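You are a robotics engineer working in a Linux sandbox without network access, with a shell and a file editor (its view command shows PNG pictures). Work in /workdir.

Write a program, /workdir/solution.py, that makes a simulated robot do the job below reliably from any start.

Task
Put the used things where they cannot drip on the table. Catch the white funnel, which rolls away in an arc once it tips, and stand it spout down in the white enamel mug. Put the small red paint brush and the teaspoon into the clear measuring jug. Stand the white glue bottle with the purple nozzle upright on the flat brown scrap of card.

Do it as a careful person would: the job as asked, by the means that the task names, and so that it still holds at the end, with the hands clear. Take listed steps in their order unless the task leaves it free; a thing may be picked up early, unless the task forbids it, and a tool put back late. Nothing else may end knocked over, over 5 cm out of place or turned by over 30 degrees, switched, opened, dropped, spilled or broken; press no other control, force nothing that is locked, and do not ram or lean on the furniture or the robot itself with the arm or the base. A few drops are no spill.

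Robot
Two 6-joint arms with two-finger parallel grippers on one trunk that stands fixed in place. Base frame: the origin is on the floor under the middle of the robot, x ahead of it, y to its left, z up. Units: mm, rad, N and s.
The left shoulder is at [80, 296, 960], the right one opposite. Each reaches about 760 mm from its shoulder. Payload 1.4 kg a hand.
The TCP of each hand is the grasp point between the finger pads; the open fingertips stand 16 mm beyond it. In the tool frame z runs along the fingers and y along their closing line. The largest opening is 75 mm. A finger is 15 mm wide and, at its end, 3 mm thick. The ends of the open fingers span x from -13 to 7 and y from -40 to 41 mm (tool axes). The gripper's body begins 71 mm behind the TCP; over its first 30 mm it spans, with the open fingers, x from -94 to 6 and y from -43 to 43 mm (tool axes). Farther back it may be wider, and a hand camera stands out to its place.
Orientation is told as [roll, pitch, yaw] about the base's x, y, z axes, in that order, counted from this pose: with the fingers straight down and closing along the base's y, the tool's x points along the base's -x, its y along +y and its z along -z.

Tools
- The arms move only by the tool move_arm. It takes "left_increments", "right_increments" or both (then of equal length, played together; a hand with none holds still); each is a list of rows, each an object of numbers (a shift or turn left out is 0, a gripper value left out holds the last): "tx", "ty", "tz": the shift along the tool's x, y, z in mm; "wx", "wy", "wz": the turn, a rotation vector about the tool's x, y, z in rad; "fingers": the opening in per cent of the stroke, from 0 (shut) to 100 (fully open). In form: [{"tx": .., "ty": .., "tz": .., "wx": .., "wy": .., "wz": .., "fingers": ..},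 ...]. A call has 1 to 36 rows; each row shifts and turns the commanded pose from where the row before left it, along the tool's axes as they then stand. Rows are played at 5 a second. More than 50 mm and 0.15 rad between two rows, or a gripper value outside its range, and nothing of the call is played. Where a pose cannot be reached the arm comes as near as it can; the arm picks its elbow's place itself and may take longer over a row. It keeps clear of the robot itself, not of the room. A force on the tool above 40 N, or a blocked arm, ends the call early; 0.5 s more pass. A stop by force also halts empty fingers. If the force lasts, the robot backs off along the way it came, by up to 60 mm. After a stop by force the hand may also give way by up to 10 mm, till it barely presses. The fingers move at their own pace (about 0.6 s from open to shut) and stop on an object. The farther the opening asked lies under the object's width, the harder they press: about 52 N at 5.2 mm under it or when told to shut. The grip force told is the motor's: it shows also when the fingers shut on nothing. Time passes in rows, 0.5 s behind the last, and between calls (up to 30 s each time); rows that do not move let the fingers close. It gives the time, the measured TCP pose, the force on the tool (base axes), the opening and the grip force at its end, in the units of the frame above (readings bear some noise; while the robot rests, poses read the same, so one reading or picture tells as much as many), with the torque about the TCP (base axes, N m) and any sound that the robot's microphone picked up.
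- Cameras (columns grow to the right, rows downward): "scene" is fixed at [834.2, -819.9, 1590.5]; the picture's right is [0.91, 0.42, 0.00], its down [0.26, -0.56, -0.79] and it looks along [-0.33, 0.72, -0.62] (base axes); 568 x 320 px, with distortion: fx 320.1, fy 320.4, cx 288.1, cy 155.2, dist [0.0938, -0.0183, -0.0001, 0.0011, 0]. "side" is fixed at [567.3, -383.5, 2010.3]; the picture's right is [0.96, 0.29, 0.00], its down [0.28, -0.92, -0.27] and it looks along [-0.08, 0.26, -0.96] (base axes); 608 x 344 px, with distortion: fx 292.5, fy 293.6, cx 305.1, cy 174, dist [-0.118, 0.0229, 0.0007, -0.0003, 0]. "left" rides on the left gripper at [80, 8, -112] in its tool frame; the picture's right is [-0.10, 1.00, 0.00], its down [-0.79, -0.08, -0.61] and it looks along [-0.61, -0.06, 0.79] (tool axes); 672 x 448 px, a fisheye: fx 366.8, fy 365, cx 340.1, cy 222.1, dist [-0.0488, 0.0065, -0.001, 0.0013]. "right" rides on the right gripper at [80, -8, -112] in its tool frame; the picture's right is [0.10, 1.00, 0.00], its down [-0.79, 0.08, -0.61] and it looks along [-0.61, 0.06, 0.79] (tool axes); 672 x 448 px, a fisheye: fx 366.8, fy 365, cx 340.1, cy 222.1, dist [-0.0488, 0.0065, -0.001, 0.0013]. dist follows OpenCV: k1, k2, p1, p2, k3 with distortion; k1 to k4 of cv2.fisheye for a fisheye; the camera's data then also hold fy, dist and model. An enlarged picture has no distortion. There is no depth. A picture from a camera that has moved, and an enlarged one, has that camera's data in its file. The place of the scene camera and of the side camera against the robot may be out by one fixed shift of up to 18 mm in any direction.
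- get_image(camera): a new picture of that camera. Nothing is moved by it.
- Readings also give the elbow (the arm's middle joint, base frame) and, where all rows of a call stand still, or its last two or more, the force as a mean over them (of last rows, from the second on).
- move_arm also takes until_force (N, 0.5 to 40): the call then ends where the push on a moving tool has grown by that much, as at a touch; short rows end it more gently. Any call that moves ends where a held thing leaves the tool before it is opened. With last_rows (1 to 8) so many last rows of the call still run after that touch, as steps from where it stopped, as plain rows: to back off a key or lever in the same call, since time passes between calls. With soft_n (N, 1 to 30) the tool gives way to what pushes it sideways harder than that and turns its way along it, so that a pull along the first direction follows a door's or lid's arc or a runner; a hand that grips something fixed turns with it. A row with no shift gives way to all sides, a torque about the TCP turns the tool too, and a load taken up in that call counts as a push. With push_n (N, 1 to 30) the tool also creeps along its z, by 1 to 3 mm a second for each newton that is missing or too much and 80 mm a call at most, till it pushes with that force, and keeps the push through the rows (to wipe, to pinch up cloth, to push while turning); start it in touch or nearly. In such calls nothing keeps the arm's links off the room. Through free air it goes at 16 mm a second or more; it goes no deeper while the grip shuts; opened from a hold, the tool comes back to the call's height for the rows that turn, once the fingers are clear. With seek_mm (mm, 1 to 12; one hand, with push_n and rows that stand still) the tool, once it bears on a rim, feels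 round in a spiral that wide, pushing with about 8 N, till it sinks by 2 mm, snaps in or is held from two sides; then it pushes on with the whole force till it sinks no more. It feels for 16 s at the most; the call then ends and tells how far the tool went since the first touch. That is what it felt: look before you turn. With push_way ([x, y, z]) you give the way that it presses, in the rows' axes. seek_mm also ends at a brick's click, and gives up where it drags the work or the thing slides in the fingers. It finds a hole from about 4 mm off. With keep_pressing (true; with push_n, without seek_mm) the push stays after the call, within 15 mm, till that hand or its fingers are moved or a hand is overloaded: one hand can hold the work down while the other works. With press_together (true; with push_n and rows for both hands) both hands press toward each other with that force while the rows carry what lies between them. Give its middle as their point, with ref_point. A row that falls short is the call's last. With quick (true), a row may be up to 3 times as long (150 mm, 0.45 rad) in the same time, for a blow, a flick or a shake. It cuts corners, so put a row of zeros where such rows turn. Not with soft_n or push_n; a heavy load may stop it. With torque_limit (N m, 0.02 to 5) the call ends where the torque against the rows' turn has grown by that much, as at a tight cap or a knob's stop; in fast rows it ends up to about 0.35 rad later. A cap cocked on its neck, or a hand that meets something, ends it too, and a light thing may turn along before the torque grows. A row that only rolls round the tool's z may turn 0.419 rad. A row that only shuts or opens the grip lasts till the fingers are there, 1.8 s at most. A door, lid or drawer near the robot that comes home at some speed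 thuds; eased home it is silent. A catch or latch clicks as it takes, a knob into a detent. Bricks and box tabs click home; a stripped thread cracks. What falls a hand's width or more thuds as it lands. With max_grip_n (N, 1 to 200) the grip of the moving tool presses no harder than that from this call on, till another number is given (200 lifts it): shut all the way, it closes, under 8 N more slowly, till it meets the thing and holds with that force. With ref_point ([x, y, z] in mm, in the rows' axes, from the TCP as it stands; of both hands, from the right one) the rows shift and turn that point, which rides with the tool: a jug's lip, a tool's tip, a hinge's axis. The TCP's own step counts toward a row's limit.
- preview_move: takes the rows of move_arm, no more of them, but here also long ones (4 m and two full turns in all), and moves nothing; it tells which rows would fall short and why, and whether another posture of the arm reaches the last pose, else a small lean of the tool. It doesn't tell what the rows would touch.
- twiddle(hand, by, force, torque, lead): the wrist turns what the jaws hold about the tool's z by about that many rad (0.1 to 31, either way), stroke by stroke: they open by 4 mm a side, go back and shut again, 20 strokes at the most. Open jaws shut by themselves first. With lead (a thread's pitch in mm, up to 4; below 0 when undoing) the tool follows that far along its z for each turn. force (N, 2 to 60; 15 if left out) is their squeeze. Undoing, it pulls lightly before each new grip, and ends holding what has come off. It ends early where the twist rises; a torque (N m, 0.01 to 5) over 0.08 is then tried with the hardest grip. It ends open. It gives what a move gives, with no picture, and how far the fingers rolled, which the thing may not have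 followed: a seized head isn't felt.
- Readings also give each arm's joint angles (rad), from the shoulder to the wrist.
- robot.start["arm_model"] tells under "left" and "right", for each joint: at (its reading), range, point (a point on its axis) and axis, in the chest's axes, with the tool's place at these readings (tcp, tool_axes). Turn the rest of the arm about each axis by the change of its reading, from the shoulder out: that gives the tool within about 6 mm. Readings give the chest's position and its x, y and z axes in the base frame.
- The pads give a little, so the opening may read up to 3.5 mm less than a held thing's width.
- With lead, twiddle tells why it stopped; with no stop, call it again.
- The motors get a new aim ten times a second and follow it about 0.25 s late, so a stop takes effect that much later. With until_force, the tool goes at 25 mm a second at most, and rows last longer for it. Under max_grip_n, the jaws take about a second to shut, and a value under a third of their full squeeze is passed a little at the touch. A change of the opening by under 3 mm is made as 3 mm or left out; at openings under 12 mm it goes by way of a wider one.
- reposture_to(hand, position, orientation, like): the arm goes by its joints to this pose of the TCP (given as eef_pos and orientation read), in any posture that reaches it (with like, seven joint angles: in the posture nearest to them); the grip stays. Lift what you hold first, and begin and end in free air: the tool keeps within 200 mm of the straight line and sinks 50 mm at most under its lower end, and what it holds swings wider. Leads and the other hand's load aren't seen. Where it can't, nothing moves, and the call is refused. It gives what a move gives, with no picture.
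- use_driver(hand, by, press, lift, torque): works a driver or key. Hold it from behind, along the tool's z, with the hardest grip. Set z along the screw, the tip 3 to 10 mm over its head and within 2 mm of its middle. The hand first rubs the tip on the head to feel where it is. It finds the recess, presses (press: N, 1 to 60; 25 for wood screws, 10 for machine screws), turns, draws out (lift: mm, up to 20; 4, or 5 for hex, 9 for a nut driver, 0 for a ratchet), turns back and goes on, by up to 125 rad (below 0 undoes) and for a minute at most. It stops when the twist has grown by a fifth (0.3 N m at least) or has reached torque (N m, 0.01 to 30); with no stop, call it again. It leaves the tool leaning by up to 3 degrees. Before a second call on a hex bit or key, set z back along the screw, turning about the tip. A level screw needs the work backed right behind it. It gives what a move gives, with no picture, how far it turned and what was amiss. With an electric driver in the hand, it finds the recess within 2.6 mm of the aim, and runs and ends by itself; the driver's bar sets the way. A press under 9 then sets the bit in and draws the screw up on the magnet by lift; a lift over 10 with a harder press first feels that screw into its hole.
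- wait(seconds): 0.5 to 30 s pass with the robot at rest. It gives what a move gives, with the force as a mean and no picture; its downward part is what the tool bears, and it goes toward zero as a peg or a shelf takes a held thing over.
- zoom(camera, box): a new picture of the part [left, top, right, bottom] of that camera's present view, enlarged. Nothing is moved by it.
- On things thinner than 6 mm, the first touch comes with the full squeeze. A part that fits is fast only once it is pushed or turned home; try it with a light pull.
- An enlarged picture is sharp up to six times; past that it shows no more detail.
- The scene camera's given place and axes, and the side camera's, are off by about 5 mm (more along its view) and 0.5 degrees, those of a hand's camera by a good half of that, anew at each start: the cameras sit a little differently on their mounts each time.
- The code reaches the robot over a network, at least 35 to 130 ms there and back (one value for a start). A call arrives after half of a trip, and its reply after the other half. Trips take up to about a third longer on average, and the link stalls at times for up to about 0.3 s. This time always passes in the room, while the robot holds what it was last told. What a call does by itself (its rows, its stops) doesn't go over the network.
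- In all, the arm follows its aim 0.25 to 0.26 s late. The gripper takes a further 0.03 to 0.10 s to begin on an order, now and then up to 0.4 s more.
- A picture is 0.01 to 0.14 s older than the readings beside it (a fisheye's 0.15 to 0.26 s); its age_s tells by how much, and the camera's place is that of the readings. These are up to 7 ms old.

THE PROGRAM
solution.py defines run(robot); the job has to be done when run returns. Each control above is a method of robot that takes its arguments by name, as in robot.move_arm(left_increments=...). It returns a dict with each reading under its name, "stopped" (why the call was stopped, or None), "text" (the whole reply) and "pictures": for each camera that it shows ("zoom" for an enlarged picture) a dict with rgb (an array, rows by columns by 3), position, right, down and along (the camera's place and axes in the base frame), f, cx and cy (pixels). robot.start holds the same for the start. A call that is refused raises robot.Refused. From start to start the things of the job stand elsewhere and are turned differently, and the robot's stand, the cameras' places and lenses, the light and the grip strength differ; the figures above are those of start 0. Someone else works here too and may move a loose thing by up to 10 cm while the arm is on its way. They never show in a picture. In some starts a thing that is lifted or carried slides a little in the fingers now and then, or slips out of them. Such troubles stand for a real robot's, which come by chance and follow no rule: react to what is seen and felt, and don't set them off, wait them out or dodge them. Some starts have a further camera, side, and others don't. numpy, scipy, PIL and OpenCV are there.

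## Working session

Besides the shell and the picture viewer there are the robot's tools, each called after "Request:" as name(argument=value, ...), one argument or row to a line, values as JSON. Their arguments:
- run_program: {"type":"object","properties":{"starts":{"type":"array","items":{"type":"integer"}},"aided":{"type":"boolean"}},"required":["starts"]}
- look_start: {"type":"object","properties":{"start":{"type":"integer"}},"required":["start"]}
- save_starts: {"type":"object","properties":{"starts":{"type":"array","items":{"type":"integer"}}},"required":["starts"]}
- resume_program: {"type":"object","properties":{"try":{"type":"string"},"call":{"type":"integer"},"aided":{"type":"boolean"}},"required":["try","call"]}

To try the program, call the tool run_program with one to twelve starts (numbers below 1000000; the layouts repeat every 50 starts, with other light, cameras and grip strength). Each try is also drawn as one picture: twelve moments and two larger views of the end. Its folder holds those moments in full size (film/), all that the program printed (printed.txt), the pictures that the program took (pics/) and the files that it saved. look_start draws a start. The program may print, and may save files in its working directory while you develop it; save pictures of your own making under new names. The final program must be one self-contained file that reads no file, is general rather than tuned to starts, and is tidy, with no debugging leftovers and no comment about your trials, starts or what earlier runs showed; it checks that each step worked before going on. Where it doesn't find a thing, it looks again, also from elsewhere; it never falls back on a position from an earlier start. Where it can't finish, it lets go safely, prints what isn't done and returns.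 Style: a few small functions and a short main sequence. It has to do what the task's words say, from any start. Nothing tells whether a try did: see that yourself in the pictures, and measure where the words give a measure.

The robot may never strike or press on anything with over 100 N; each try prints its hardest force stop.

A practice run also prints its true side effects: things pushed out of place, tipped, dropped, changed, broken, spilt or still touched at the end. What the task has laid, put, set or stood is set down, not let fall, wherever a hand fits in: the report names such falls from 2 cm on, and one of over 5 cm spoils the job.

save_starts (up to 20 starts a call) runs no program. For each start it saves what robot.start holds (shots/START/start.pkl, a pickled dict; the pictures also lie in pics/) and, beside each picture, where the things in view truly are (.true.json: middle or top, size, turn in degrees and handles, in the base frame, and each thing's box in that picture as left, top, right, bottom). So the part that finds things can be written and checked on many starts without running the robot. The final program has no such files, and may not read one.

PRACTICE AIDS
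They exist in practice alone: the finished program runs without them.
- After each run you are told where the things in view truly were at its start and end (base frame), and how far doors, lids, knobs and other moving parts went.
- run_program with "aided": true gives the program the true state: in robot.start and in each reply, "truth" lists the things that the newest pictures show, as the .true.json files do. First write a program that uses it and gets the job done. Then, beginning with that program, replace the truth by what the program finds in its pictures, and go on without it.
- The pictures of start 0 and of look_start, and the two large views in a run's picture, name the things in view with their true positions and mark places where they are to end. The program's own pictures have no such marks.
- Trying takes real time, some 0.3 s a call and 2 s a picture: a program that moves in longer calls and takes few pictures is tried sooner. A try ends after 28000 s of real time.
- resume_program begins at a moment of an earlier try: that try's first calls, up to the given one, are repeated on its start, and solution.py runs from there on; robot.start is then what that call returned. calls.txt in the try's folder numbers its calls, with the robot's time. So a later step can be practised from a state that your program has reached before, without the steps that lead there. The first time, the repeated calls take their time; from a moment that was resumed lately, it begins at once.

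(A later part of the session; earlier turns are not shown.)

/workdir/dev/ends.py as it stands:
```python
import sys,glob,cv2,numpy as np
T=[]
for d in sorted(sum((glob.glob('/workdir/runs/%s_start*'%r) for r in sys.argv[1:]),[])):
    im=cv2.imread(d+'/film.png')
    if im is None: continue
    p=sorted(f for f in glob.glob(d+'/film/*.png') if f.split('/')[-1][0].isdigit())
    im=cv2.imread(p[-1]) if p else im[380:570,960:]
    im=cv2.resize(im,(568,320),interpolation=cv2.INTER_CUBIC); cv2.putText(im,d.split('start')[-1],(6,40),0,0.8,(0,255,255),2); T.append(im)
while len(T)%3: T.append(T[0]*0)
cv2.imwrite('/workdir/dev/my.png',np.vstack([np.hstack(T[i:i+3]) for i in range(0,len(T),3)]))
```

View /workdir/dev/my.png

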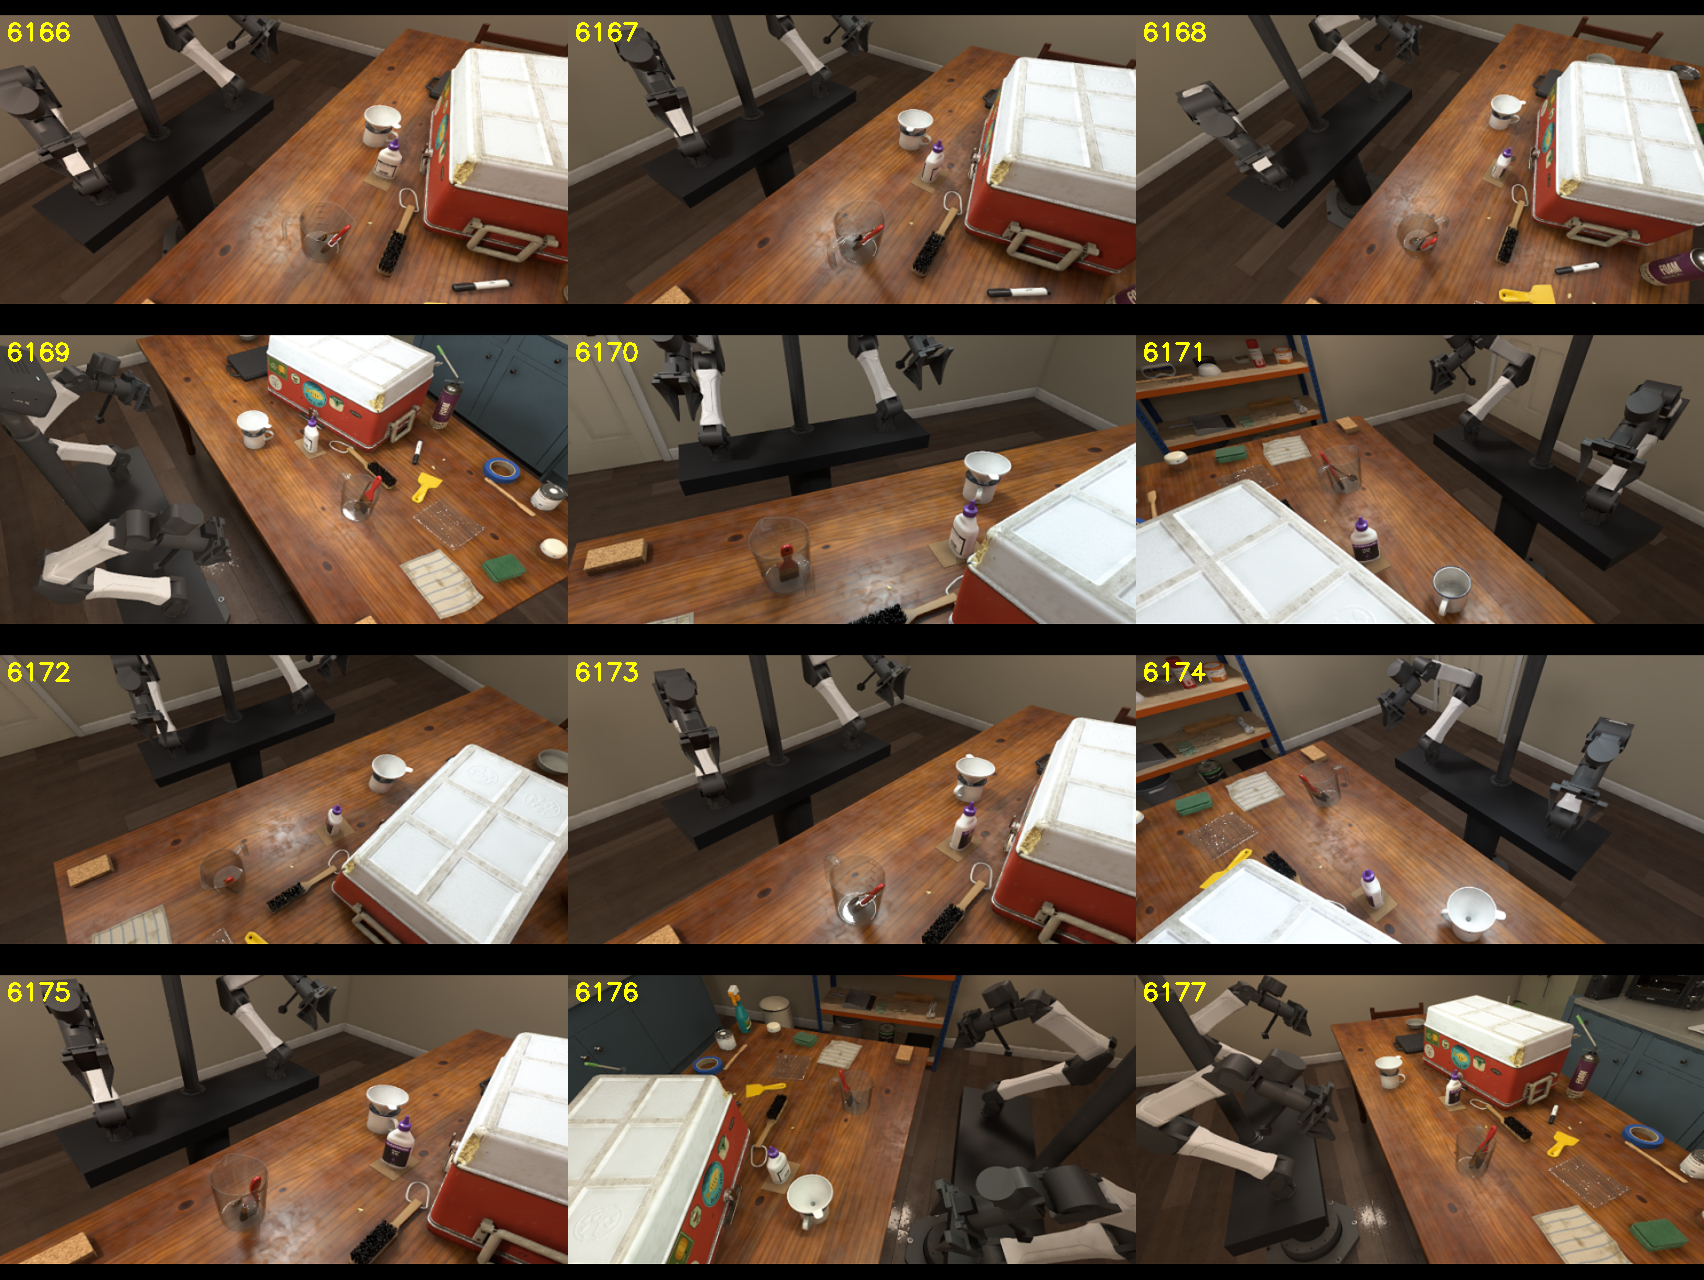

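Request:
run_program(
  starts=[6178,6179,6180,6181,6182,6183],
)

```text
start 6178: the program ran to its end; ended at 521 s after 499 calls; force stops 0; side effects: none; picture: runs/069_start6178/film.png
truly, at the start (base frame, mm): funnel middle [580.0, -10.0, 942.0], turned 90.0 degrees; enamel mug middle [601.0, 147.0, 920.0], turned -63.0 degrees; paint brush middle [401.0, -505.0, 887.0], turned -90.0 degrees; measuring jug middle [652.0, -448.0, 952.0], turned -33.0 degrees; teaspoon middle [503.0, -139.0, 887.0], turned -154.0 degrees; glue bottle middle [430.0, 256.0, 967.0], turned -100.0 degrees; scrap card middle [729.0, 40.0, 881.0], turned -90.0 degrees; sanding block middle [480.0, -700.0, 895.0], turned -90.0 degrees
truly, at the end (base frame, mm): funnel middle [583.0, 157.0, 946.0], turned -147.0 degrees; enamel mug middle [601.0, 147.0, 920.0], turned -63.0 degrees; paint brush middle [676.0, -438.0, 970.0], turned 179.0 degrees; measuring jug middle [652.0, -448.0, 952.0], turned -33.0 degrees; teaspoon middle [648.0, -428.0, 942.0], turned -156.0 degrees; glue bottle middle [733.0, 46.0, 970.0], turned -89.0 degrees; scrap card middle [729.0, 40.0, 881.0], turned -90.0 degrees
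truly, parts that move: cooler latch turns from 0 (shut) to 90 (open) degrees: -0 at the start, -0 to -0 on the way, -0 at the end; tool case clasp turns from 0 (shut) to 75 (open) degrees: 0 at the start, 0 to 0 on the way, 0 at the end; tool case lid turns from 0 (shut) to 105 (open) degrees: -0 at the start, -0 to -0 on the way, -0 at the end; plain end carrying handle turns from 0 (shut) to 168 (open) degrees: -0 at the start, -0 to -0 on the way, -0 at the end; cooler lid turns from 0 (shut) to 100 (open) degrees: -0 at the start, -0 to -0 on the way, -0 at the end; drain end carrying handle turns from 0 (shut) to 168 (open) degrees: -0 at the start, -0 to -0 on the way, -0 at the end

start 6179: the program ran to its end; ended at 552 s after 517 calls; force stops 0; side effects: none; picture: runs/069_start6179/film.png
truly, at the start (base frame, mm): funnel middle [470.0, 93.0, 942.0], turned 154.0 degrees; enamel mug middle [549.0, 406.0, 920.0], turned -136.0 degrees; paint brush middle [424.0, -257.0, 887.0], turned -79.0 degrees; measuring jug middle [726.0, -316.0, 952.0], turned 49.0 degrees; teaspoon middle [500.0, -62.0, 887.0], turned -144.0 degrees; glue bottle middle [461.0, 233.0, 967.0], turned -132.0 degrees; scrap card middle [729.0, 140.0, 881.0], turned -90.0 degrees; sanding block middle [480.0, -600.0, 895.0], turned -90.0 degrees
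truly, at the end (base frame, mm): funnel middle [560.0, 401.0, 946.0], turned -115.0 degrees; enamel mug middle [549.0, 406.0, 920.0], turned -136.0 degrees; paint brush middle [750.0, -327.0, 970.0], turned 179.0 degrees; measuring jug middle [726.0, -316.0, 952.0], turned 49.0 degrees; teaspoon middle [733.0, -344.0, 947.0], turned 170.0 degrees; glue bottle middle [729.0, 146.0, 970.0], turned 168.0 degrees; scrap card middle [729.0, 140.0, 881.0], turned -90.0 degrees; sanding block middle [480.0, -600.0, 895.0], turned -90.0 degrees
truly, parts that move: cooler latch turns from 0 (shut) to 90 (open) degrees: -0 at the start, -0 to -0 on the way, -0 at the end; tool case clasp turns from 0 (shut) to 75 (open) degrees: 0 at the start, 0 to 0 on the way, 0 at the end; plain end carrying handle turns from 0 (shut) to 168 (open) degrees: -0 at the start, -0 to -0 on the way, -0 at the end; cooler lid turns from 0 (shut) to 100 (open) degrees: -0 at the start, -0 to -0 on the way, -0 at the end; drain end carrying handle turns from 0 (shut) to 168 (open) degrees: -0 at the start, -0 to -0 on the way, -0 at the end
deliver spoon - the spoon has moved

start 6180: the program ran to its end; ended at 595 s after 548 calls; force stops 0; side effects: none; picture: runs/069_start6180/film.png
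truly, at the start (base frame, mm): funnel middle [550.0, 81.0, 942.0], turned 68.0 degrees; enamel mug middle [529.0, 282.0, 920.0], turned 109.0 degrees; paint brush middle [413.0, -246.0, 887.0], turned 0.0 degrees; measuring jug middle [658.0, -225.0, 952.0], turned -69.0 degrees; teaspoon middle [395.0, -43.0, 887.0], turned -111.0 degrees; glue bottle middle [401.0, 229.0, 967.0], turned -162.0 degrees; scrap card middle [679.0, 140.0, 881.0], turned -90.0 degrees; sanding block middle [430.0, -600.0, 895.0], turned -90.0 degrees
truly, at the end (base frame, mm): funnel middle [521.0, 263.0, 946.0], turned -149.0 degrees; enamel mug middle [529.0, 282.0, 920.0], turned 109.0 degrees; paint brush middle [689.0, -217.0, 970.0], turned -179.0 degrees; measuring jug middle [658.0, -225.0, 952.0], turned -69.0 degrees; teaspoon middle [651.0, -224.0, 937.0], turned 158.0 degrees; glue bottle middle [680.0, 144.0, 970.0], turned 179.0 degrees; scrap card middle [679.0, 140.0, 881.0], turned -90.0 degrees; sanding block middle [430.0, -600.0, 895.0], turned -90.0 degrees
truly, parts that move: cooler latch turns from 0 (shut) to 90 (open) degrees: -0 at the start, -0 to -0 on the way, -0 at the end; plain end carrying handle turns from 0 (shut) to 168 (open) degrees: -0 at the start, -0 to -0 on the way, -0 at the end; tool case lid turns from 0 (shut) to 105 (open) degrees: -0 at the start, -0 to -0 on the way, -0 at the end; drain end carrying handle turns from 0 (shut) to 168 (open) degrees: -0 at the start, -0 to -0 on the way, -0 at the end; cooler lid turns from 0 (shut) to 100 (open) degrees: -0 at the start, -0 to -0 on the way, -0 at the end

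start 6181: the program ran to its end; ended at 490 s after 469 calls; force stops 0; side effects: none; picture: runs/069_start6181/film.png
truly, at the start (base frame, mm): funnel middle [546.0, 56.0, 942.0], turned 145.0 degrees; enamel mug middle [606.0, 273.0, 920.0], turned 173.0 degrees; paint brush middle [451.0, -465.0, 887.0], turned 56.0 degrees; measuring jug middle [688.0, -428.0, 952.0], turned -103.0 degrees; teaspoon middle [498.0, -204.0, 887.0], turned -71.0 degrees; glue bottle middle [415.0, 304.0, 967.0], turned 108.0 degrees; scrap card middle [729.0, 40.0, 881.0], turned -90.0 degrees; sanding block middle [480.0, -700.0, 895.0], turned -90.0 degrees
truly, at the end (base frame, mm): funnel middle [627.0, 264.0, 946.0], turned -59.0 degrees; enamel mug middle [606.0, 273.0, 920.0], turned 173.0 degrees; paint brush middle [727.0, -411.0, 970.0], turned -178.0 degrees; measuring jug middle [688.0, -428.0, 952.0], turned -103.0 degrees; teaspoon middle [710.0, -428.0, 948.0], turned 165.0 degrees; glue bottle middle [733.0, 41.0, 970.0], turned 47.0 degrees; scrap card middle [729.0, 40.0, 881.0], turned -90.0 degrees
truly, parts that move: cooler latch turns from 0 (shut) to 90 (open) degrees: -0 at the start, -0 to -0 on the way, -0 at the end; tool case lid turns from 0 (shut) to 105 (open) degrees: -0 at the start, -0 to -0 on the way, -0 at the end; tool case clasp turns from 0 (shut) to 75 (open) degrees: 0 at the start, 0 to 0 on the way, 0 at the end; plain end carrying handle turns from 0 (shut) to 168 (open) degrees: -0 at the start, -0 to -0 on the way, -0 at the end; cooler lid turns from 0 (shut) to 100 (open) degrees: -0 at the start, -0 to -0 on the way, -0 at the end; drain end carrying handle turns from 0 (shut) to 168 (open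) degrees: -0 at the start, -0 to -0 on the way, -0 at the end
deliver brush - the brush has moved

start 6182: the program ran to its end; ended at 577 s after 545 calls; force stops 0; side effects: none; picture: runs/069_start6182/film.png
truly, at the start (base frame, mm): funnel middle [546.0, 131.0, 942.0], turned -110.0 degrees; enamel mug middle [538.0, 302.0, 920.0], turned -18.0 degrees; paint brush middle [379.0, -257.0, 887.0], turned 91.0 degrees; measuring jug middle [566.0, -287.0, 952.0], turned 104.0 degrees; teaspoon middle [455.0, 9.0, 887.0], turned -6.0 degrees; glue bottle middle [504.0, 432.0, 967.0], turned -120.0 degrees; scrap card middle [679.0, 190.0, 881.0], turned -90.0 degrees; sanding block middle [430.0, -550.0, 895.0], turned -90.0 degrees
truly, at the end (base frame, mm): funnel middle [514.0, 308.0, 946.0], turned -178.0 degrees; enamel mug middle [538.0, 302.0, 920.0], turned -18.0 degrees; paint brush middle [608.0, -303.0, 970.0], turned -179.0 degrees; measuring jug middle [566.0, -287.0, 952.0], turned 104.0 degrees; teaspoon middle [574.0, -306.0, 945.0], turned -176.0 degrees; glue bottle middle [680.0, 189.0, 970.0], turned -86.0 degrees; scrap card middle [679.0, 190.0, 881.0], turned -90.0 degrees; sanding block middle [430.0, -550.0, 895.0], turned -90.0 degrees
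truly, parts that move: cooler latch turns from 0 (shut) to 90 (open) degrees: -0 at the start, -0 to -0 on the way, -0 at the end; tool case clasp turns from 0 (shut) to 75 (open) degrees: 0 at the start, 0 to 0 on the way, 0 at the end; plain end carrying handle turns from 0 (shut) to 168 (open) degrees: -0 at the start, -0 to -0 on the way, -0 at the end; tool case lid turns from 0 (shut) to 105 (open) degrees: -0 at the start, -0 to -0 on the way, -0 at the end; cooler lid turns from 0 (shut) to 100 (open) degrees: -0 at the start, -0 to -0 on the way, -0 at the end; drain end carrying handle turns from 0 (shut) to 168 (open) degrees: -0 at the start, -0 to -0 on the way, -0 at the end
deliver funnel - the funnel has moved
deliver spoon - the fingers missed the spoon

start 6183: the program ran to its end; ended at 434 s after 428 calls; force stops 0; side effects: none; picture: runs/069_start6183/film.png
truly, at the start (base frame, mm): funnel middle [558.0, -81.0, 942.0], turned 164.0 degrees; enamel mug middle [570.0, 307.0, 920.0], turned -158.0 degrees; paint brush middle [371.0, -464.0, 887.0], turned 76.0 degrees; measuring jug middle [588.0, -315.0, 952.0], turned 126.0 degrees; teaspoon middle [359.0, -107.0, 887.0], turned 77.0 degrees; glue bottle middle [424.0, 312.0, 967.0], turned 160.0 degrees; scrap card middle [679.0, 90.0, 881.0], turned -90.0 degrees; sanding block middle [430.0, -650.0, 895.0], turned -90.0 degrees
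truly, at the end (base frame, mm): funnel middle [577.0, 305.0, 946.0], turned -134.0 degrees; enamel mug middle [570.0, 307.0, 920.0], turned -158.0 degrees; paint brush middle [631.0, -325.0, 970.0], turned 179.0 degrees; measuring jug middle [589.0, -315.0, 952.0], turned 126.0 degrees; teaspoon middle [597.0, -336.0, 935.0], turned 154.0 degrees; glue bottle middle [680.0, 92.0, 970.0], turned 160.0 degrees; scrap card middle [679.0, 90.0, 881.0], turned -90.0 degrees; sanding block middle [430.0, -650.0, 895.0], turned -90.0 degrees
truly, parts that move: cooler latch turns from 0 (shut) to 90 (open) degrees: -0 at the start, -0 to -0 on the way, -0 at the end; tool case clasp turns from 0 (shut) to 75 (open) degrees: 0 at the start, 0 to 0 on the way, 0 at the end; tool case lid turns from 0 (shut) to 105 (open) degrees: -0 at the start, -0 to -0 on the way, -0 at the end; plain end carrying handle turns from 0 (shut) to 168 (open) degrees: -0 at the start, -0 to -0 on the way, -0 at the end; cooler lid turns from 0 (shut) to 100 (open) degrees: -0 at the start, -0 to -0 on the way, -0 at the end; drain end carrying handle turns from 0 (shut) to 168 (open) degrees: -0 at the start, -0 to -0 on the way, -0 at the end
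```

```bash
cd /workdir && cmp solution.py /tmp/solution_068.py && echo "solution.py is the final build 068" && cat runs/068_*/printed.txt runs/069_*/printed.txt && cd dev && python ends.py 069
```

```text
solution.py is the final build 068
deliver spoon - the spoon has moved
deliver spoon - the spoon has moved
deliver spoon - the spoon has moved
deliver brush - the brush has moved
deliver funnel - the funnel has moved
deliver spoon - the fingers missed the spoon
```

View /workdir/dev/my.png

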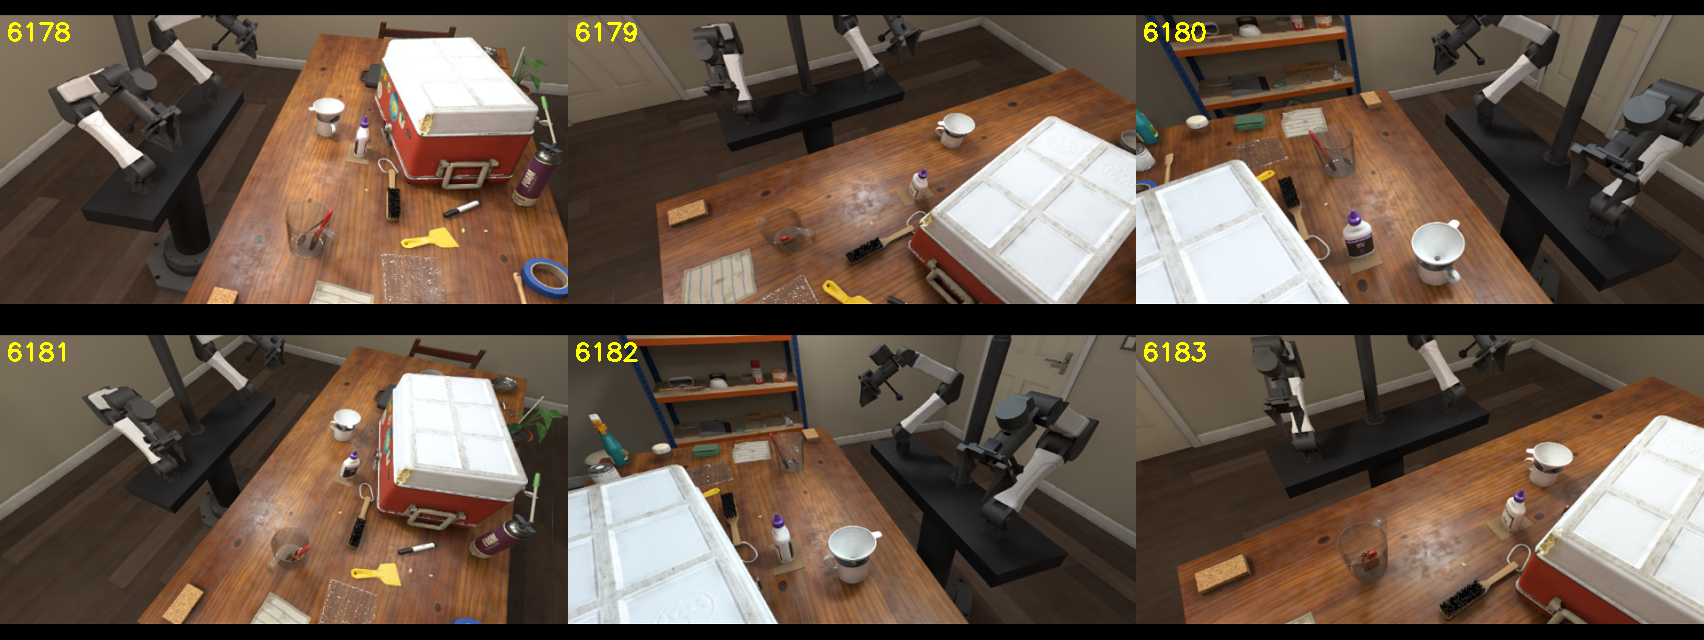

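Request:
run_program(
  starts=[6184,6185,6186,6187,6189,6190],
)

```text
start 6184: the program ran to its end; ended at 942 s after 723 calls; force stops 0; side effects: none; picture: runs/070_start6184/film.png
truly, at the start (base frame, mm): funnel middle [591.0, 16.0, 942.0], turned 97.0 degrees; enamel mug middle [593.0, 319.0, 920.0], turned -168.0 degrees; paint brush middle [428.0, -361.0, 887.0], turned -61.0 degrees; measuring jug middle [641.0, -178.0, 952.0], turned -105.0 degrees; teaspoon middle [432.0, -17.0, 887.0], turned 179.0 degrees; glue bottle middle [454.0, 170.0, 967.0], turned -104.0 degrees; scrap card middle [729.0, 140.0, 881.0], turned -90.0 degrees; sanding block middle [480.0, -600.0, 895.0], turned -90.0 degrees
truly, at the end (base frame, mm): funnel middle [600.0, 313.0, 946.0], turned -132.0 degrees; enamel mug middle [593.0, 319.0, 920.0], turned -168.0 degrees; paint brush middle [681.0, -165.0, 970.0], turned -179.0 degrees; measuring jug middle [641.0, -178.0, 952.0], turned -105.0 degrees; teaspoon middle [657.0, -148.0, 946.0], turned -137.0 degrees; glue bottle middle [731.0, 142.0, 970.0], turned -135.0 degrees; scrap card middle [729.0, 140.0, 881.0], turned -90.0 degrees; sanding block middle [480.0, -600.0, 895.0], turned -90.0 degrees
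truly, parts that move: cooler latch turns from 0 (shut) to 90 (open) degrees: -0 at the start, -0 to -0 on the way, -0 at the end; plain end carrying handle turns from 0 (shut) to 168 (open) degrees: -0 at the start, -0 to -0 on the way, -0 at the end; tool case clasp turns from 0 (shut) to 75 (open) degrees: 0 at the start, 0 to 0 on the way, 0 at the end; cooler lid turns from 0 (shut) to 100 (open) degrees: -0 at the start, -0 to -0 on the way, -0 at the end; drain end carrying handle turns from 0 (shut) to 168 (open) degrees: -0 at the start, -0 to -0 on the way, -0 at the end
deliver spoon - the spoon has moved
deliver spoon - the right arm stopped: stopped in row 6 (right hand): the held thing left the tool; the commanded pose is now the measured one
deliver spoon - the right arm stopped: stopped in row 7 (right hand): the held thing left the tool; the commanded pose is now the measured one
deliver spoon - the right arm stopped: stopped in row 8 (right hand): the held thing left the tool; the commanded pose is now the measured one

start 6185: the program ran to its end; ended at 500 s after 453 calls; force stops 0; side effects: none; picture: runs/070_start6185/film.png
truly, at the start (base frame, mm): funnel middle [598.0, 52.0, 942.0], turned -76.0 degrees; enamel mug middle [617.0, 254.0, 920.0], turned -9.0 degrees; paint brush middle [457.0, -357.0, 887.0], turned 79.0 degrees; measuring jug middle [719.0, -314.0, 952.0], turned -51.0 degrees; teaspoon middle [411.0, -26.0, 887.0], turned 115.0 degrees; glue bottle middle [457.0, 291.0, 967.0], turned 63.0 degrees; scrap card middle [729.0, 140.0, 881.0], turned -90.0 degrees; sanding block middle [480.0, -600.0, 895.0], turned -90.0 degrees
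truly, at the end (base frame, mm): funnel middle [607.0, 266.0, 946.0], turned 58.0 degrees; enamel mug middle [617.0, 254.0, 920.0], turned -9.0 degrees; paint brush middle [743.0, -321.0, 971.0], turned -162.0 degrees; measuring jug middle [720.0, -342.0, 952.0], turned -34.0 degrees; teaspoon middle [731.0, -346.0, 947.0], turned -156.0 degrees; glue bottle middle [728.0, 140.0, 970.0], turned -17.0 degrees; scrap card middle [729.0, 140.0, 881.0], turned -90.0 degrees; sanding block middle [480.0, -600.0, 895.0], turned -90.0 degrees
truly, parts that move: cooler latch turns from 0 (shut) to 90 (open) degrees: -0 at the start, -0 to -0 on the way, -0 at the end; tool case clasp turns from 0 (shut) to 75 (open) degrees: 0 at the start, 0 to 0 on the way, 0 at the end; plain end carrying handle turns from 0 (shut) to 168 (open) degrees: -0 at the start, -0 to -0 on the way, -0 at the end; cooler lid turns from 0 (shut) to 100 (open) degrees: -0 at the start, -0 to -0 on the way, -0 at the end; drain end carrying handle turns from 0 (shut) to 168 (open) degrees: -0 at the start, -0 to -0 on the way, -0 at the end
deliver brush - the brush has moved

start 6186: the program ran to its end; ended at 489 s after 467 calls; force stops 0; side effects: none; picture: runs/070_start6186/film.png
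truly, at the start (base frame, mm): funnel middle [614.0, -24.0, 942.0], turned -88.0 degrees; enamel mug middle [570.0, 367.0, 920.0], turned 38.0 degrees; paint brush middle [469.0, -328.0, 887.0], turned 73.0 degrees; measuring jug middle [626.0, -334.0, 952.0], turned 119.0 degrees; teaspoon middle [481.0, -1.0, 887.0], turned 85.0 degrees; glue bottle middle [434.0, 221.0, 967.0], turned -22.0 degrees; scrap card middle [729.0, 90.0, 881.0], turned -90.0 degrees; sanding block middle [480.0, -650.0, 895.0], turned -90.0 degrees
truly, at the end (base frame, mm): funnel middle [549.0, 362.0, 946.0], turned 153.0 degrees; enamel mug middle [570.0, 367.0, 920.0], turned 38.0 degrees; paint brush middle [667.0, -362.0, 971.0], turned 138.0 degrees; measuring jug middle [624.0, -334.0, 952.0], turned 119.0 degrees; teaspoon middle [634.0, -344.0, 935.0], turned -179.0 degrees; glue bottle middle [730.0, 91.0, 970.0], turned -20.0 degrees; scrap card middle [729.0, 90.0, 881.0], turned -90.0 degrees
truly, parts that move: cooler latch turns from 0 (shut) to 90 (open) degrees: -0 at the start, -0 to -0 on the way, -0 at the end; tool case clasp turns from 0 (shut) to 75 (open) degrees: 0 at the start, 0 to 0 on the way, 0 at the end; plain end carrying handle turns from 0 (shut) to 168 (open) degrees: -0 at the start, -0 to -0 on the way, -0 at the end; tool case lid turns from 0 (shut) to 105 (open) degrees: -0 at the start, -0 to -0 on the way, -0 at the end; cooler lid turns from 0 (shut) to 100 (open) degrees: -0 at the start, -0 to -0 on the way, -0 at the end; drain end carrying handle turns from 0 (shut) to 168 (open) degrees: -0 at the start, -0 to -0 on the way, -0 at the end

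start 6187: the program ran to its end; ended at 616 s after 620 calls; force stops 0; side effects: none; picture: runs/070_start6187/film.png
truly, at the start (base frame, mm): funnel middle [585.0, 114.0, 942.0], turned -62.0 degrees; enamel mug middle [620.0, 282.0, 920.0], turned -104.0 degrees; paint brush middle [460.0, -334.0, 887.0], turned -43.0 degrees; measuring jug middle [682.0, -376.0, 952.0], turned 3.0 degrees; teaspoon middle [533.0, -78.0, 887.0], turned -133.0 degrees; glue bottle middle [512.0, 319.0, 967.0], turned 71.0 degrees; scrap card middle [729.0, 140.0, 881.0], turned -90.0 degrees; sanding block middle [480.0, -600.0, 895.0], turned -90.0 degrees
truly, at the end (base frame, mm): funnel middle [624.0, 308.0, 946.0], turned 90.0 degrees; enamel mug middle [620.0, 282.0, 920.0], turned -104.0 degrees; paint brush middle [703.0, -376.0, 970.0], turned -180.0 degrees; measuring jug middle [682.0, -376.0, 952.0], turned 3.0 degrees; teaspoon middle [685.0, -365.0, 947.0], turned -157.0 degrees; glue bottle middle [729.0, 142.0, 970.0], turned 70.0 degrees; scrap card middle [729.0, 140.0, 881.0], turned -90.0 degrees; sanding block middle [480.0, -600.0, 895.0], turned -90.0 degrees
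truly, parts that move: cooler latch turns from 0 (shut) to 90 (open) degrees: -0 at the start, -0 to -0 on the way, -0 at the end; plain end carrying handle turns from 0 (shut) to 168 (open) degrees: -0 at the start, -0 to -0 on the way, -0 at the end; cooler lid turns from 0 (shut) to 100 (open) degrees: -0 at the start, -0 to -0 on the way, -0 at the end; drain end carrying handle turns from 0 (shut) to 168 (open) degrees: -0 at the start, -0 to -0 on the way, -0 at the end
deliver spoon - the spoon has moved

start 6189: the program ran to its end; ended at 542 s after 520 calls; force stops 0; side effects: none; picture: runs/070_start6189/film.png
truly, at the start (base frame, mm): funnel middle [629.0, -148.0, 942.0], turned 112.0 degrees; enamel mug middle [510.0, 192.0, 920.0], turned -5.0 degrees; paint brush middle [434.0, -452.0, 887.0], turned -52.0 degrees; measuring jug middle [650.0, -354.0, 952.0], turned 3.0 degrees; teaspoon middle [497.0, -145.0, 887.0], turned 84.0 degrees; glue bottle middle [494.0, 282.0, 967.0], turned 11.0 degrees; scrap card middle [729.0, 40.0, 881.0], turned -90.0 degrees; sanding block middle [480.0, -700.0, 895.0], turned -90.0 degrees
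truly, at the end (base frame, mm): funnel middle [478.0, 193.0, 946.0], turned -160.0 degrees; enamel mug middle [510.0, 192.0, 920.0], turned -5.0 degrees; paint brush middle [671.0, -350.0, 970.0], turned -176.0 degrees; measuring jug middle [650.0, -354.0, 952.0], turned 3.0 degrees; teaspoon middle [642.0, -361.0, 947.0], turned -178.0 degrees; glue bottle middle [717.0, 46.0, 970.0], turned -6.0 degrees; scrap card middle [729.0, 40.0, 881.0], turned -90.0 degrees
truly, parts that move: cooler latch turns from 0 (shut) to 90 (open) degrees: -0 at the start, -0 to -0 on the way, -0 at the end; tool case clasp turns from 0 (shut) to 75 (open) degrees: 0 at the start, 0 to 0 on the way, 0 at the end; tool case lid turns from 0 (shut) to 105 (open) degrees: -0 at the start, -0 to -0 on the way, -0 at the end; plain end carrying handle turns from 0 (shut) to 168 (open) degrees: -0 at the start, -0 to -0 on the way, -0 at the end; drain end carrying handle turns from 0 (shut) to 168 (open) degrees: -0 at the start, -0 to -0 on the way, -0 at the end; cooler lid turns from 0 (shut) to 100 (open) degrees: -0 at the start, -0 to -0 on the way, -0 at the end

start 6190: the program ran to its end; ended at 1682 s after 1256 calls; force stops 1, the hardest at 40 N; side effects: none; picture: runs/070_start6190/film.png
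truly, at the start (base frame, mm): funnel middle [429.0, 61.0, 942.0], turned -167.0 degrees; enamel mug middle [519.0, 230.0, 920.0], turned 130.0 degrees; paint brush middle [379.0, -446.0, 887.0], turned -55.0 degrees; measuring jug middle [666.0, -287.0, 952.0], turned 84.0 degrees; teaspoon middle [448.0, -146.0, 887.0], turned 15.0 degrees; glue bottle middle [380.0, 170.0, 967.0], turned 10.0 degrees; scrap card middle [679.0, 90.0, 881.0], turned -90.0 degrees; sanding block middle [430.0, -650.0, 895.0], turned -90.0 degrees
truly, at the end (base frame, mm): funnel middle [521.0, 211.0, 946.0], turned -138.0 degrees; enamel mug middle [519.0, 230.0, 920.0], turned 130.0 degrees; paint brush middle [700.0, -304.0, 970.0], turned 179.0 degrees; measuring jug middle [666.0, -287.0, 952.0], turned 84.0 degrees; teaspoon middle [473.0, -239.0, 887.0], turned -100.0 degrees; glue bottle middle [679.0, 96.0, 970.0], turned -2.0 degrees; scrap card middle [679.0, 90.0, 881.0], turned -90.0 degrees; sanding block middle [430.0, -650.0, 895.0], turned -90.0 degrees
truly, parts that move: cooler latch turns from 0 (shut) to 90 (open) degrees: -0 at the start, -0 to -0 on the way, -0 at the end; tool case clasp turns from 0 (shut) to 75 (open) degrees: 0 at the start, 0 to 0 on the way, 0 at the end; tool case lid turns from 0 (shut) to 105 (open) degrees: -0 at the start, -0 to -0 on the way, -0 at the end; plain end carrying handle turns from 0 (shut) to 168 (open) degrees: -0 at the start, -0 to -0 on the way, -0 at the end; drain end carrying handle turns from 0 (shut) to 168 (open) degrees: -0 at the start, -0 to -0 on the way, -0 at the end; cooler lid turns from 0 (shut) to 100 (open) degrees: -0 at the start, -0 to -0 on the way, -0 at the end
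deliver funnel - the funnel has moved
deliver spoon - the right arm stopped: stopped in row 10 (right hand): the held thing left the tool; the commanded pose is now the measured one
deliver spoon - the right arm stopped: stopped in row 4 (right hand): the held thing left the tool; the commanded pose is now the measured one
deliver spoon - the fingers missed the spoon
deliver spoon - the right arm stopped: stopped in row 7 (right hand): the held thing left the tool; the commanded pose is now the measured one
deliver spoon - the fingers missed the spoon
deliver spoon - the fingers missed the spoon
deliver spoon - the right arm stopped: stopped in row 1 (right hand): the force on the tool passed its limit at 40 N (the readings are from after the stop); the commanded pose is now the measured one
deliver spoon - the right arm stopped: stopped in row 7 (right hand): the held thing left the tool; the commanded pose is now the measured one
deliver spoon - the fingers missed the spoon
Not done: the spoon is not in its place.
```

```bash
cd /workdir && python - <<'E'
import re
for run in ('070_start6190',):
    C=[l.split() for l in open('runs/%s/calls.txt'%run)]
    s='';k=0
    code={'move_arm':'m','wait':'','get_image':'I','zoom':'z','reposture_to':'R'}
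    last=None
    for c in C:
        ch=code[c[3]]
        if ch=='m' and last!='m': s+=' [%s@%s]'%(c[0],c[1].split('.')[0])
        s+=ch; last=ch or last
    s=re.sub(r'z{7,}',lambda m:'Z%d'%len(m[0]),s)
    print(s)
E
cat dev/replay.py
```

```text
 [1@2]mmmmmmZ12 [19@21]mI [22@25]mI [25@31]mI [28@38]mI [31@41]mI [34@49]mmI [38@60]mI [41@67]mI [44@73]mI [47@77]mI [50@84]mmmIIzz [59@128]mmmmIIZ12 [79@149]mmIIzz [87@158]mIIzz [94@163]mmmmmIIzz [105@179]mmIIzz [113@188]mmIIzz [121@196]mmIIzz [129@202]mmmmmmmIIzz [142@227]mmIIzzz [151@233]mmmIIzzz [161@241]mmmmmmmIIzzIIZ12 [190@269]mmIIzz [198@277]mmIIzz [206@283]mmmmmIIzz [217@301]mmIIzz [225@306]mmIIzz [233@313]mmmmmmmIIZ12 [256@337]mmIIzz [264@347]mIIzz [271@352]mmmmIIzz [281@367]mmmIIzzzz [292@375]mmmmmmmmmmmIIzzIIZ12 [325@417]mmIIzz [333@426]mmIIzz [341@432]mmmmmmmmIIzz [355@450]mmIIzz [363@456]mmmIIzz [372@463]mmmmmmmIIZ12 [395@486]mmIIzz [403@496]mIIzz [410@501]mmmmmmIIzz [422@516]mmmmmZ12 [439@533]mI [442@537]mI [445@544]mI [448@550]mI [451@554]mI [454@561]mmI [458@573]mI [461@579]mI [464@586]mI [467@590]mI [470@597]mmmIIzz [479@617]mmIIzz [487@623]mmmmmmmIIzz [500@642]mmmIIzz [509@650]mmIIzz [517@657]mmmmmmmIIZ12 [540@684]mmIIzz [548@695]mmIIzz [556@701]mmmmmmmIIzz [569@718]mmmmmmZ12 [587@737]mI [590@742]mI [593@748]mI [596@755]mI [599@759]mI [602@766]mmI [606@778]mI [609@784]mI [612@791]mI [615@795]mI [618@802]mmmIIzz [627@834]mIIzz [634@838]mmmmmmIIzz [646@853]mmIIzz [654@859]mmmIIzz [663@867]mmmmmmmIIZ12 [686@899]mmIIzz [694@910]mmIIzz [702@917]mmmmmmmmIIZ12 [726@950]mmIIzz [734@962]mmIIzz [742@969]mmmmmmmmIIzz [756@987]mmmmmZ12 [773@1007]mI [776@1012]mI [779@1018]mI [782@1025]mI [785@1028]mI [788@1036]mmI [792@1048]mI [795@1054]mI [798@1061]mI [801@1064]mI [804@1072]mmmIIzz [813@1102]mmIIzz [821@1108]mmmmmmmmIIZ12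 [845@1142]mmIIzz [853@1155]mmmIIzz [862@1162]mmmmmmmmmmIIZ12 [888@1197]mmIIzz [896@1210]mmIIzz [904@1216]mmmmmmmmmIIZ12 [929@1258]mmmIIzz [938@1269]mIIzz [945@1273]mmmmmmmIIzz [958@1289]mmIIzz [966@1295]mmmIIzz [975@1303]mmmmmmmmIIZ12 [999@1340]mmIIzz [1007@1350]mIIzz [1014@1355]mmmmmmIIzz [1026@1372]mmIIzz [1034@1378]mmmIIzz [1043@1386]mmmmmmmIIZ12 [1066@1413]mmIIzz [1074@1424]mmIIzz [1082@1430]mmmmmmmmmZ12 [1103@1455]mI [1106@1460]mI [1109@1466]mI [1112@1473]mI [1115@1477]mI [1118@1484]mmI [1122@1496]mI [1125@1502]mI [1128@1509]mI [1131@1513]mI [1134@1520]mmmIIzz [1143@1561]mIIzz [1150@1566]mmmmmmmmmmIIZ12 [1176@1601]mmmIIzz [1185@1611]mIIzz [1192@1616]mmmmmRRRRRRIIzzRRRRRRRRRRRRIIzzRRRRRIIzzRRRRRRRR [1246@1668]mmmmmIIzz
"""Rebuild looks of a final-build try from its pictures."""
from lib import *
class Replay:
    Refused=RuntimeError
    def __init__(s,run):
        d='/workdir/runs/'+run; s.start=pickle.load(open('/workdir/shots/%s/start.pkl'%run.split('start')[1],'rb'))
        calls=[l.split() for l in open(d+'/calls.txt')]; calls=[c for c in calls if c[3] in('get_image','zoom')]
        ps=sorted(glob.glob(d+'/pics/*.png'),key=lambda p:int(os.path.basename(p).split('_')[0]))
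        s.ps=dict(zip([int(c[0]) for c in calls],[p for p in ps if not os.path.basename(p).startswith('000')]))
        s.cell=S.Cell(s)
    def pic(s,n):
        p=s.ps[n]; j=json.load(open(p[:-3]+'json')); j['rgb']=np.ascontiguousarray(cv2.imread(p)[...,::-1]); return p.split('_')[-1][:-4],j
    def place(s,hand,j,width):
        a=s.cell.arms[hand]; P=picture_pose(j)@inv(a.given_mount)
        a.reply={hand+'_eef_pos':P[:3,3],hand+'_orientation':Rotation.from_matrix((P@DOWN)[:3,:3]).as_euler('xyz'),hand+'_grip_width':width}
    def parked(s):
        for h,a in s.cell.arms.items():
            P=forward(h,mirrored(h,PARKED)); a.reply={h+'_eef_pos':P[:3,3],h+'_orientation':Rotation.from_matrix((P@DOWN)[:3,:3]).as_euler('xyz'),h+'_grip_width':75}
    def wait(s,**k): return s._a.reply
    def get_image(s,camera): return {'pictures':{camera:s._j}}
    def views(s,a,b,widths={},survey=False):
        P=[s.pic(n) for n in range(a,b+1) if n in s.ps]; V=[]; c=s.cell
        if not survey:
            for k,j in P:
                if k!='zoom': s.place(k,j,widths.get(k,75))
        for k,j in P:
            if survey: s.parked()
            if k=='zoom':
                name=min(c.fixed,key=lambda n:norm(c.fixed[n][:3,3]-j['position'])); V.append(c.masked(S.View(j,name,c.fixed[name])))
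            else:
                s.place(k,j,widths.get(k,75)); s._a,s._j=c.arms[k],j; V.append(c.hand_view(s._a))
        return V
    def first(s):
        ns=[n for n in s.ps if 'zoom' not in s.ps[n]][:10]; V=s.views(0,ns[-1],survey=True); c=s.cell
        f=[v for v in V if v.camera in c.fixed]; h=[v for v in V if v.camera not in c.fixed]
        c.fixed_views=lambda p:f; c.tour=lambda:h; s.parked(); return c.survey()
```

View /workdir/runs/070_start6190/film.png

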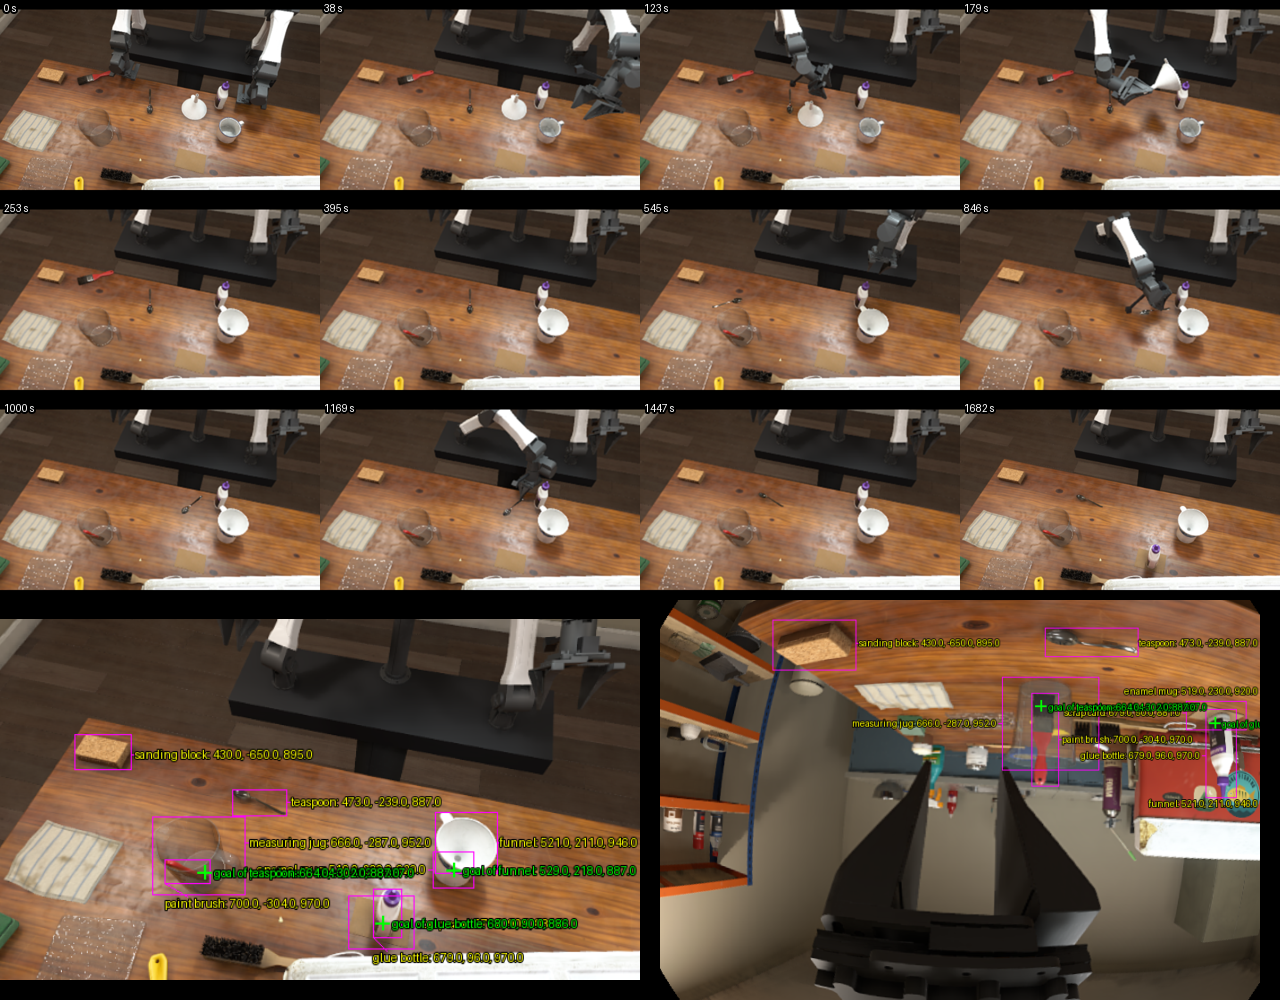

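```bash
cd /workdir && cat > dev/pick.py <<'E'
import sys,glob,os,json,cv2,numpy as np
def pics(run):
    d='/workdir/runs/'+run
    calls=[l.split() for l in open(d+'/calls.txt')]; calls=[c for c in calls if c[3] in('get_image','zoom')]
    ps=sorted(glob.glob(d+'/pics/*.png'),key=lambda p:int(os.path.basename(p).split('_')[0]))
    return dict(zip([int(c[0]) for c in calls],[p for p in ps if not os.path.basename(p).startswith('000')]))
if __name__=='__main__':
    T=[]
    for spec in sys.argv[1:]:
        run,ns=spec.split(':'); P=pics(run)
        for n in ns.split(','):
            k=int(n.rstrip('abcdefghijklmnopqrstuvwxyz')); im=cv2.imread(P[k])
            if 'zoom' not in P[k]: im=im[60:300,200:480]
            im=cv2.resize(im,(400,343),interpolation=cv2.INTER_CUBIC); cv2.putText(im,run[-4:]+' '+n,(4,18),0,0.6,(0,255,255),2); T.append(im)
    while len(T)%4: T.append(T[0]*0)
    cv2.imwrite('/workdir/dev/my.png',np.vstack([np.hstack(T[i:i+4]) for i in range(0,len(T),4)]))
E
python - <<'E'
import sys; sys.path.insert(0,'/workdir/dev')
from pick import *
P=pics('070_start6190'); print([k for k,p in P.items() if 'right' in p and k>320])
E
python dev/pick.py 070_start6190:352ok,419slip,497ok,566slip,643ok,753slip,955ok,1023ok,699miss,818miss,859miss,901force,1079slip,1147miss
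```

```text
[330, 338, 352, 360, 369, 382, 400, 407, 419, 457, 460, 463, 466, 469, 476, 484, 497, 506, 514, 527, 545, 553, 566, 605, 608, 611, 614, 617, 624, 631, 643, 651, 660, 673, 691, 699, 713, 731, 739, 753, 791, 794, 797, 800, 803, 810, 818, 832, 850, 859, 875, 893, 901, 916, 935, 942, 955, 963, 972, 986, 1004, 1011, 1023, 1031, 1040, 1053, 1071, 1079, 1121, 1124, 1127, 1130, 1133, 1140, 1147, 1163, 1182, 1189, 1206, 1224, 1235, 1254]
```

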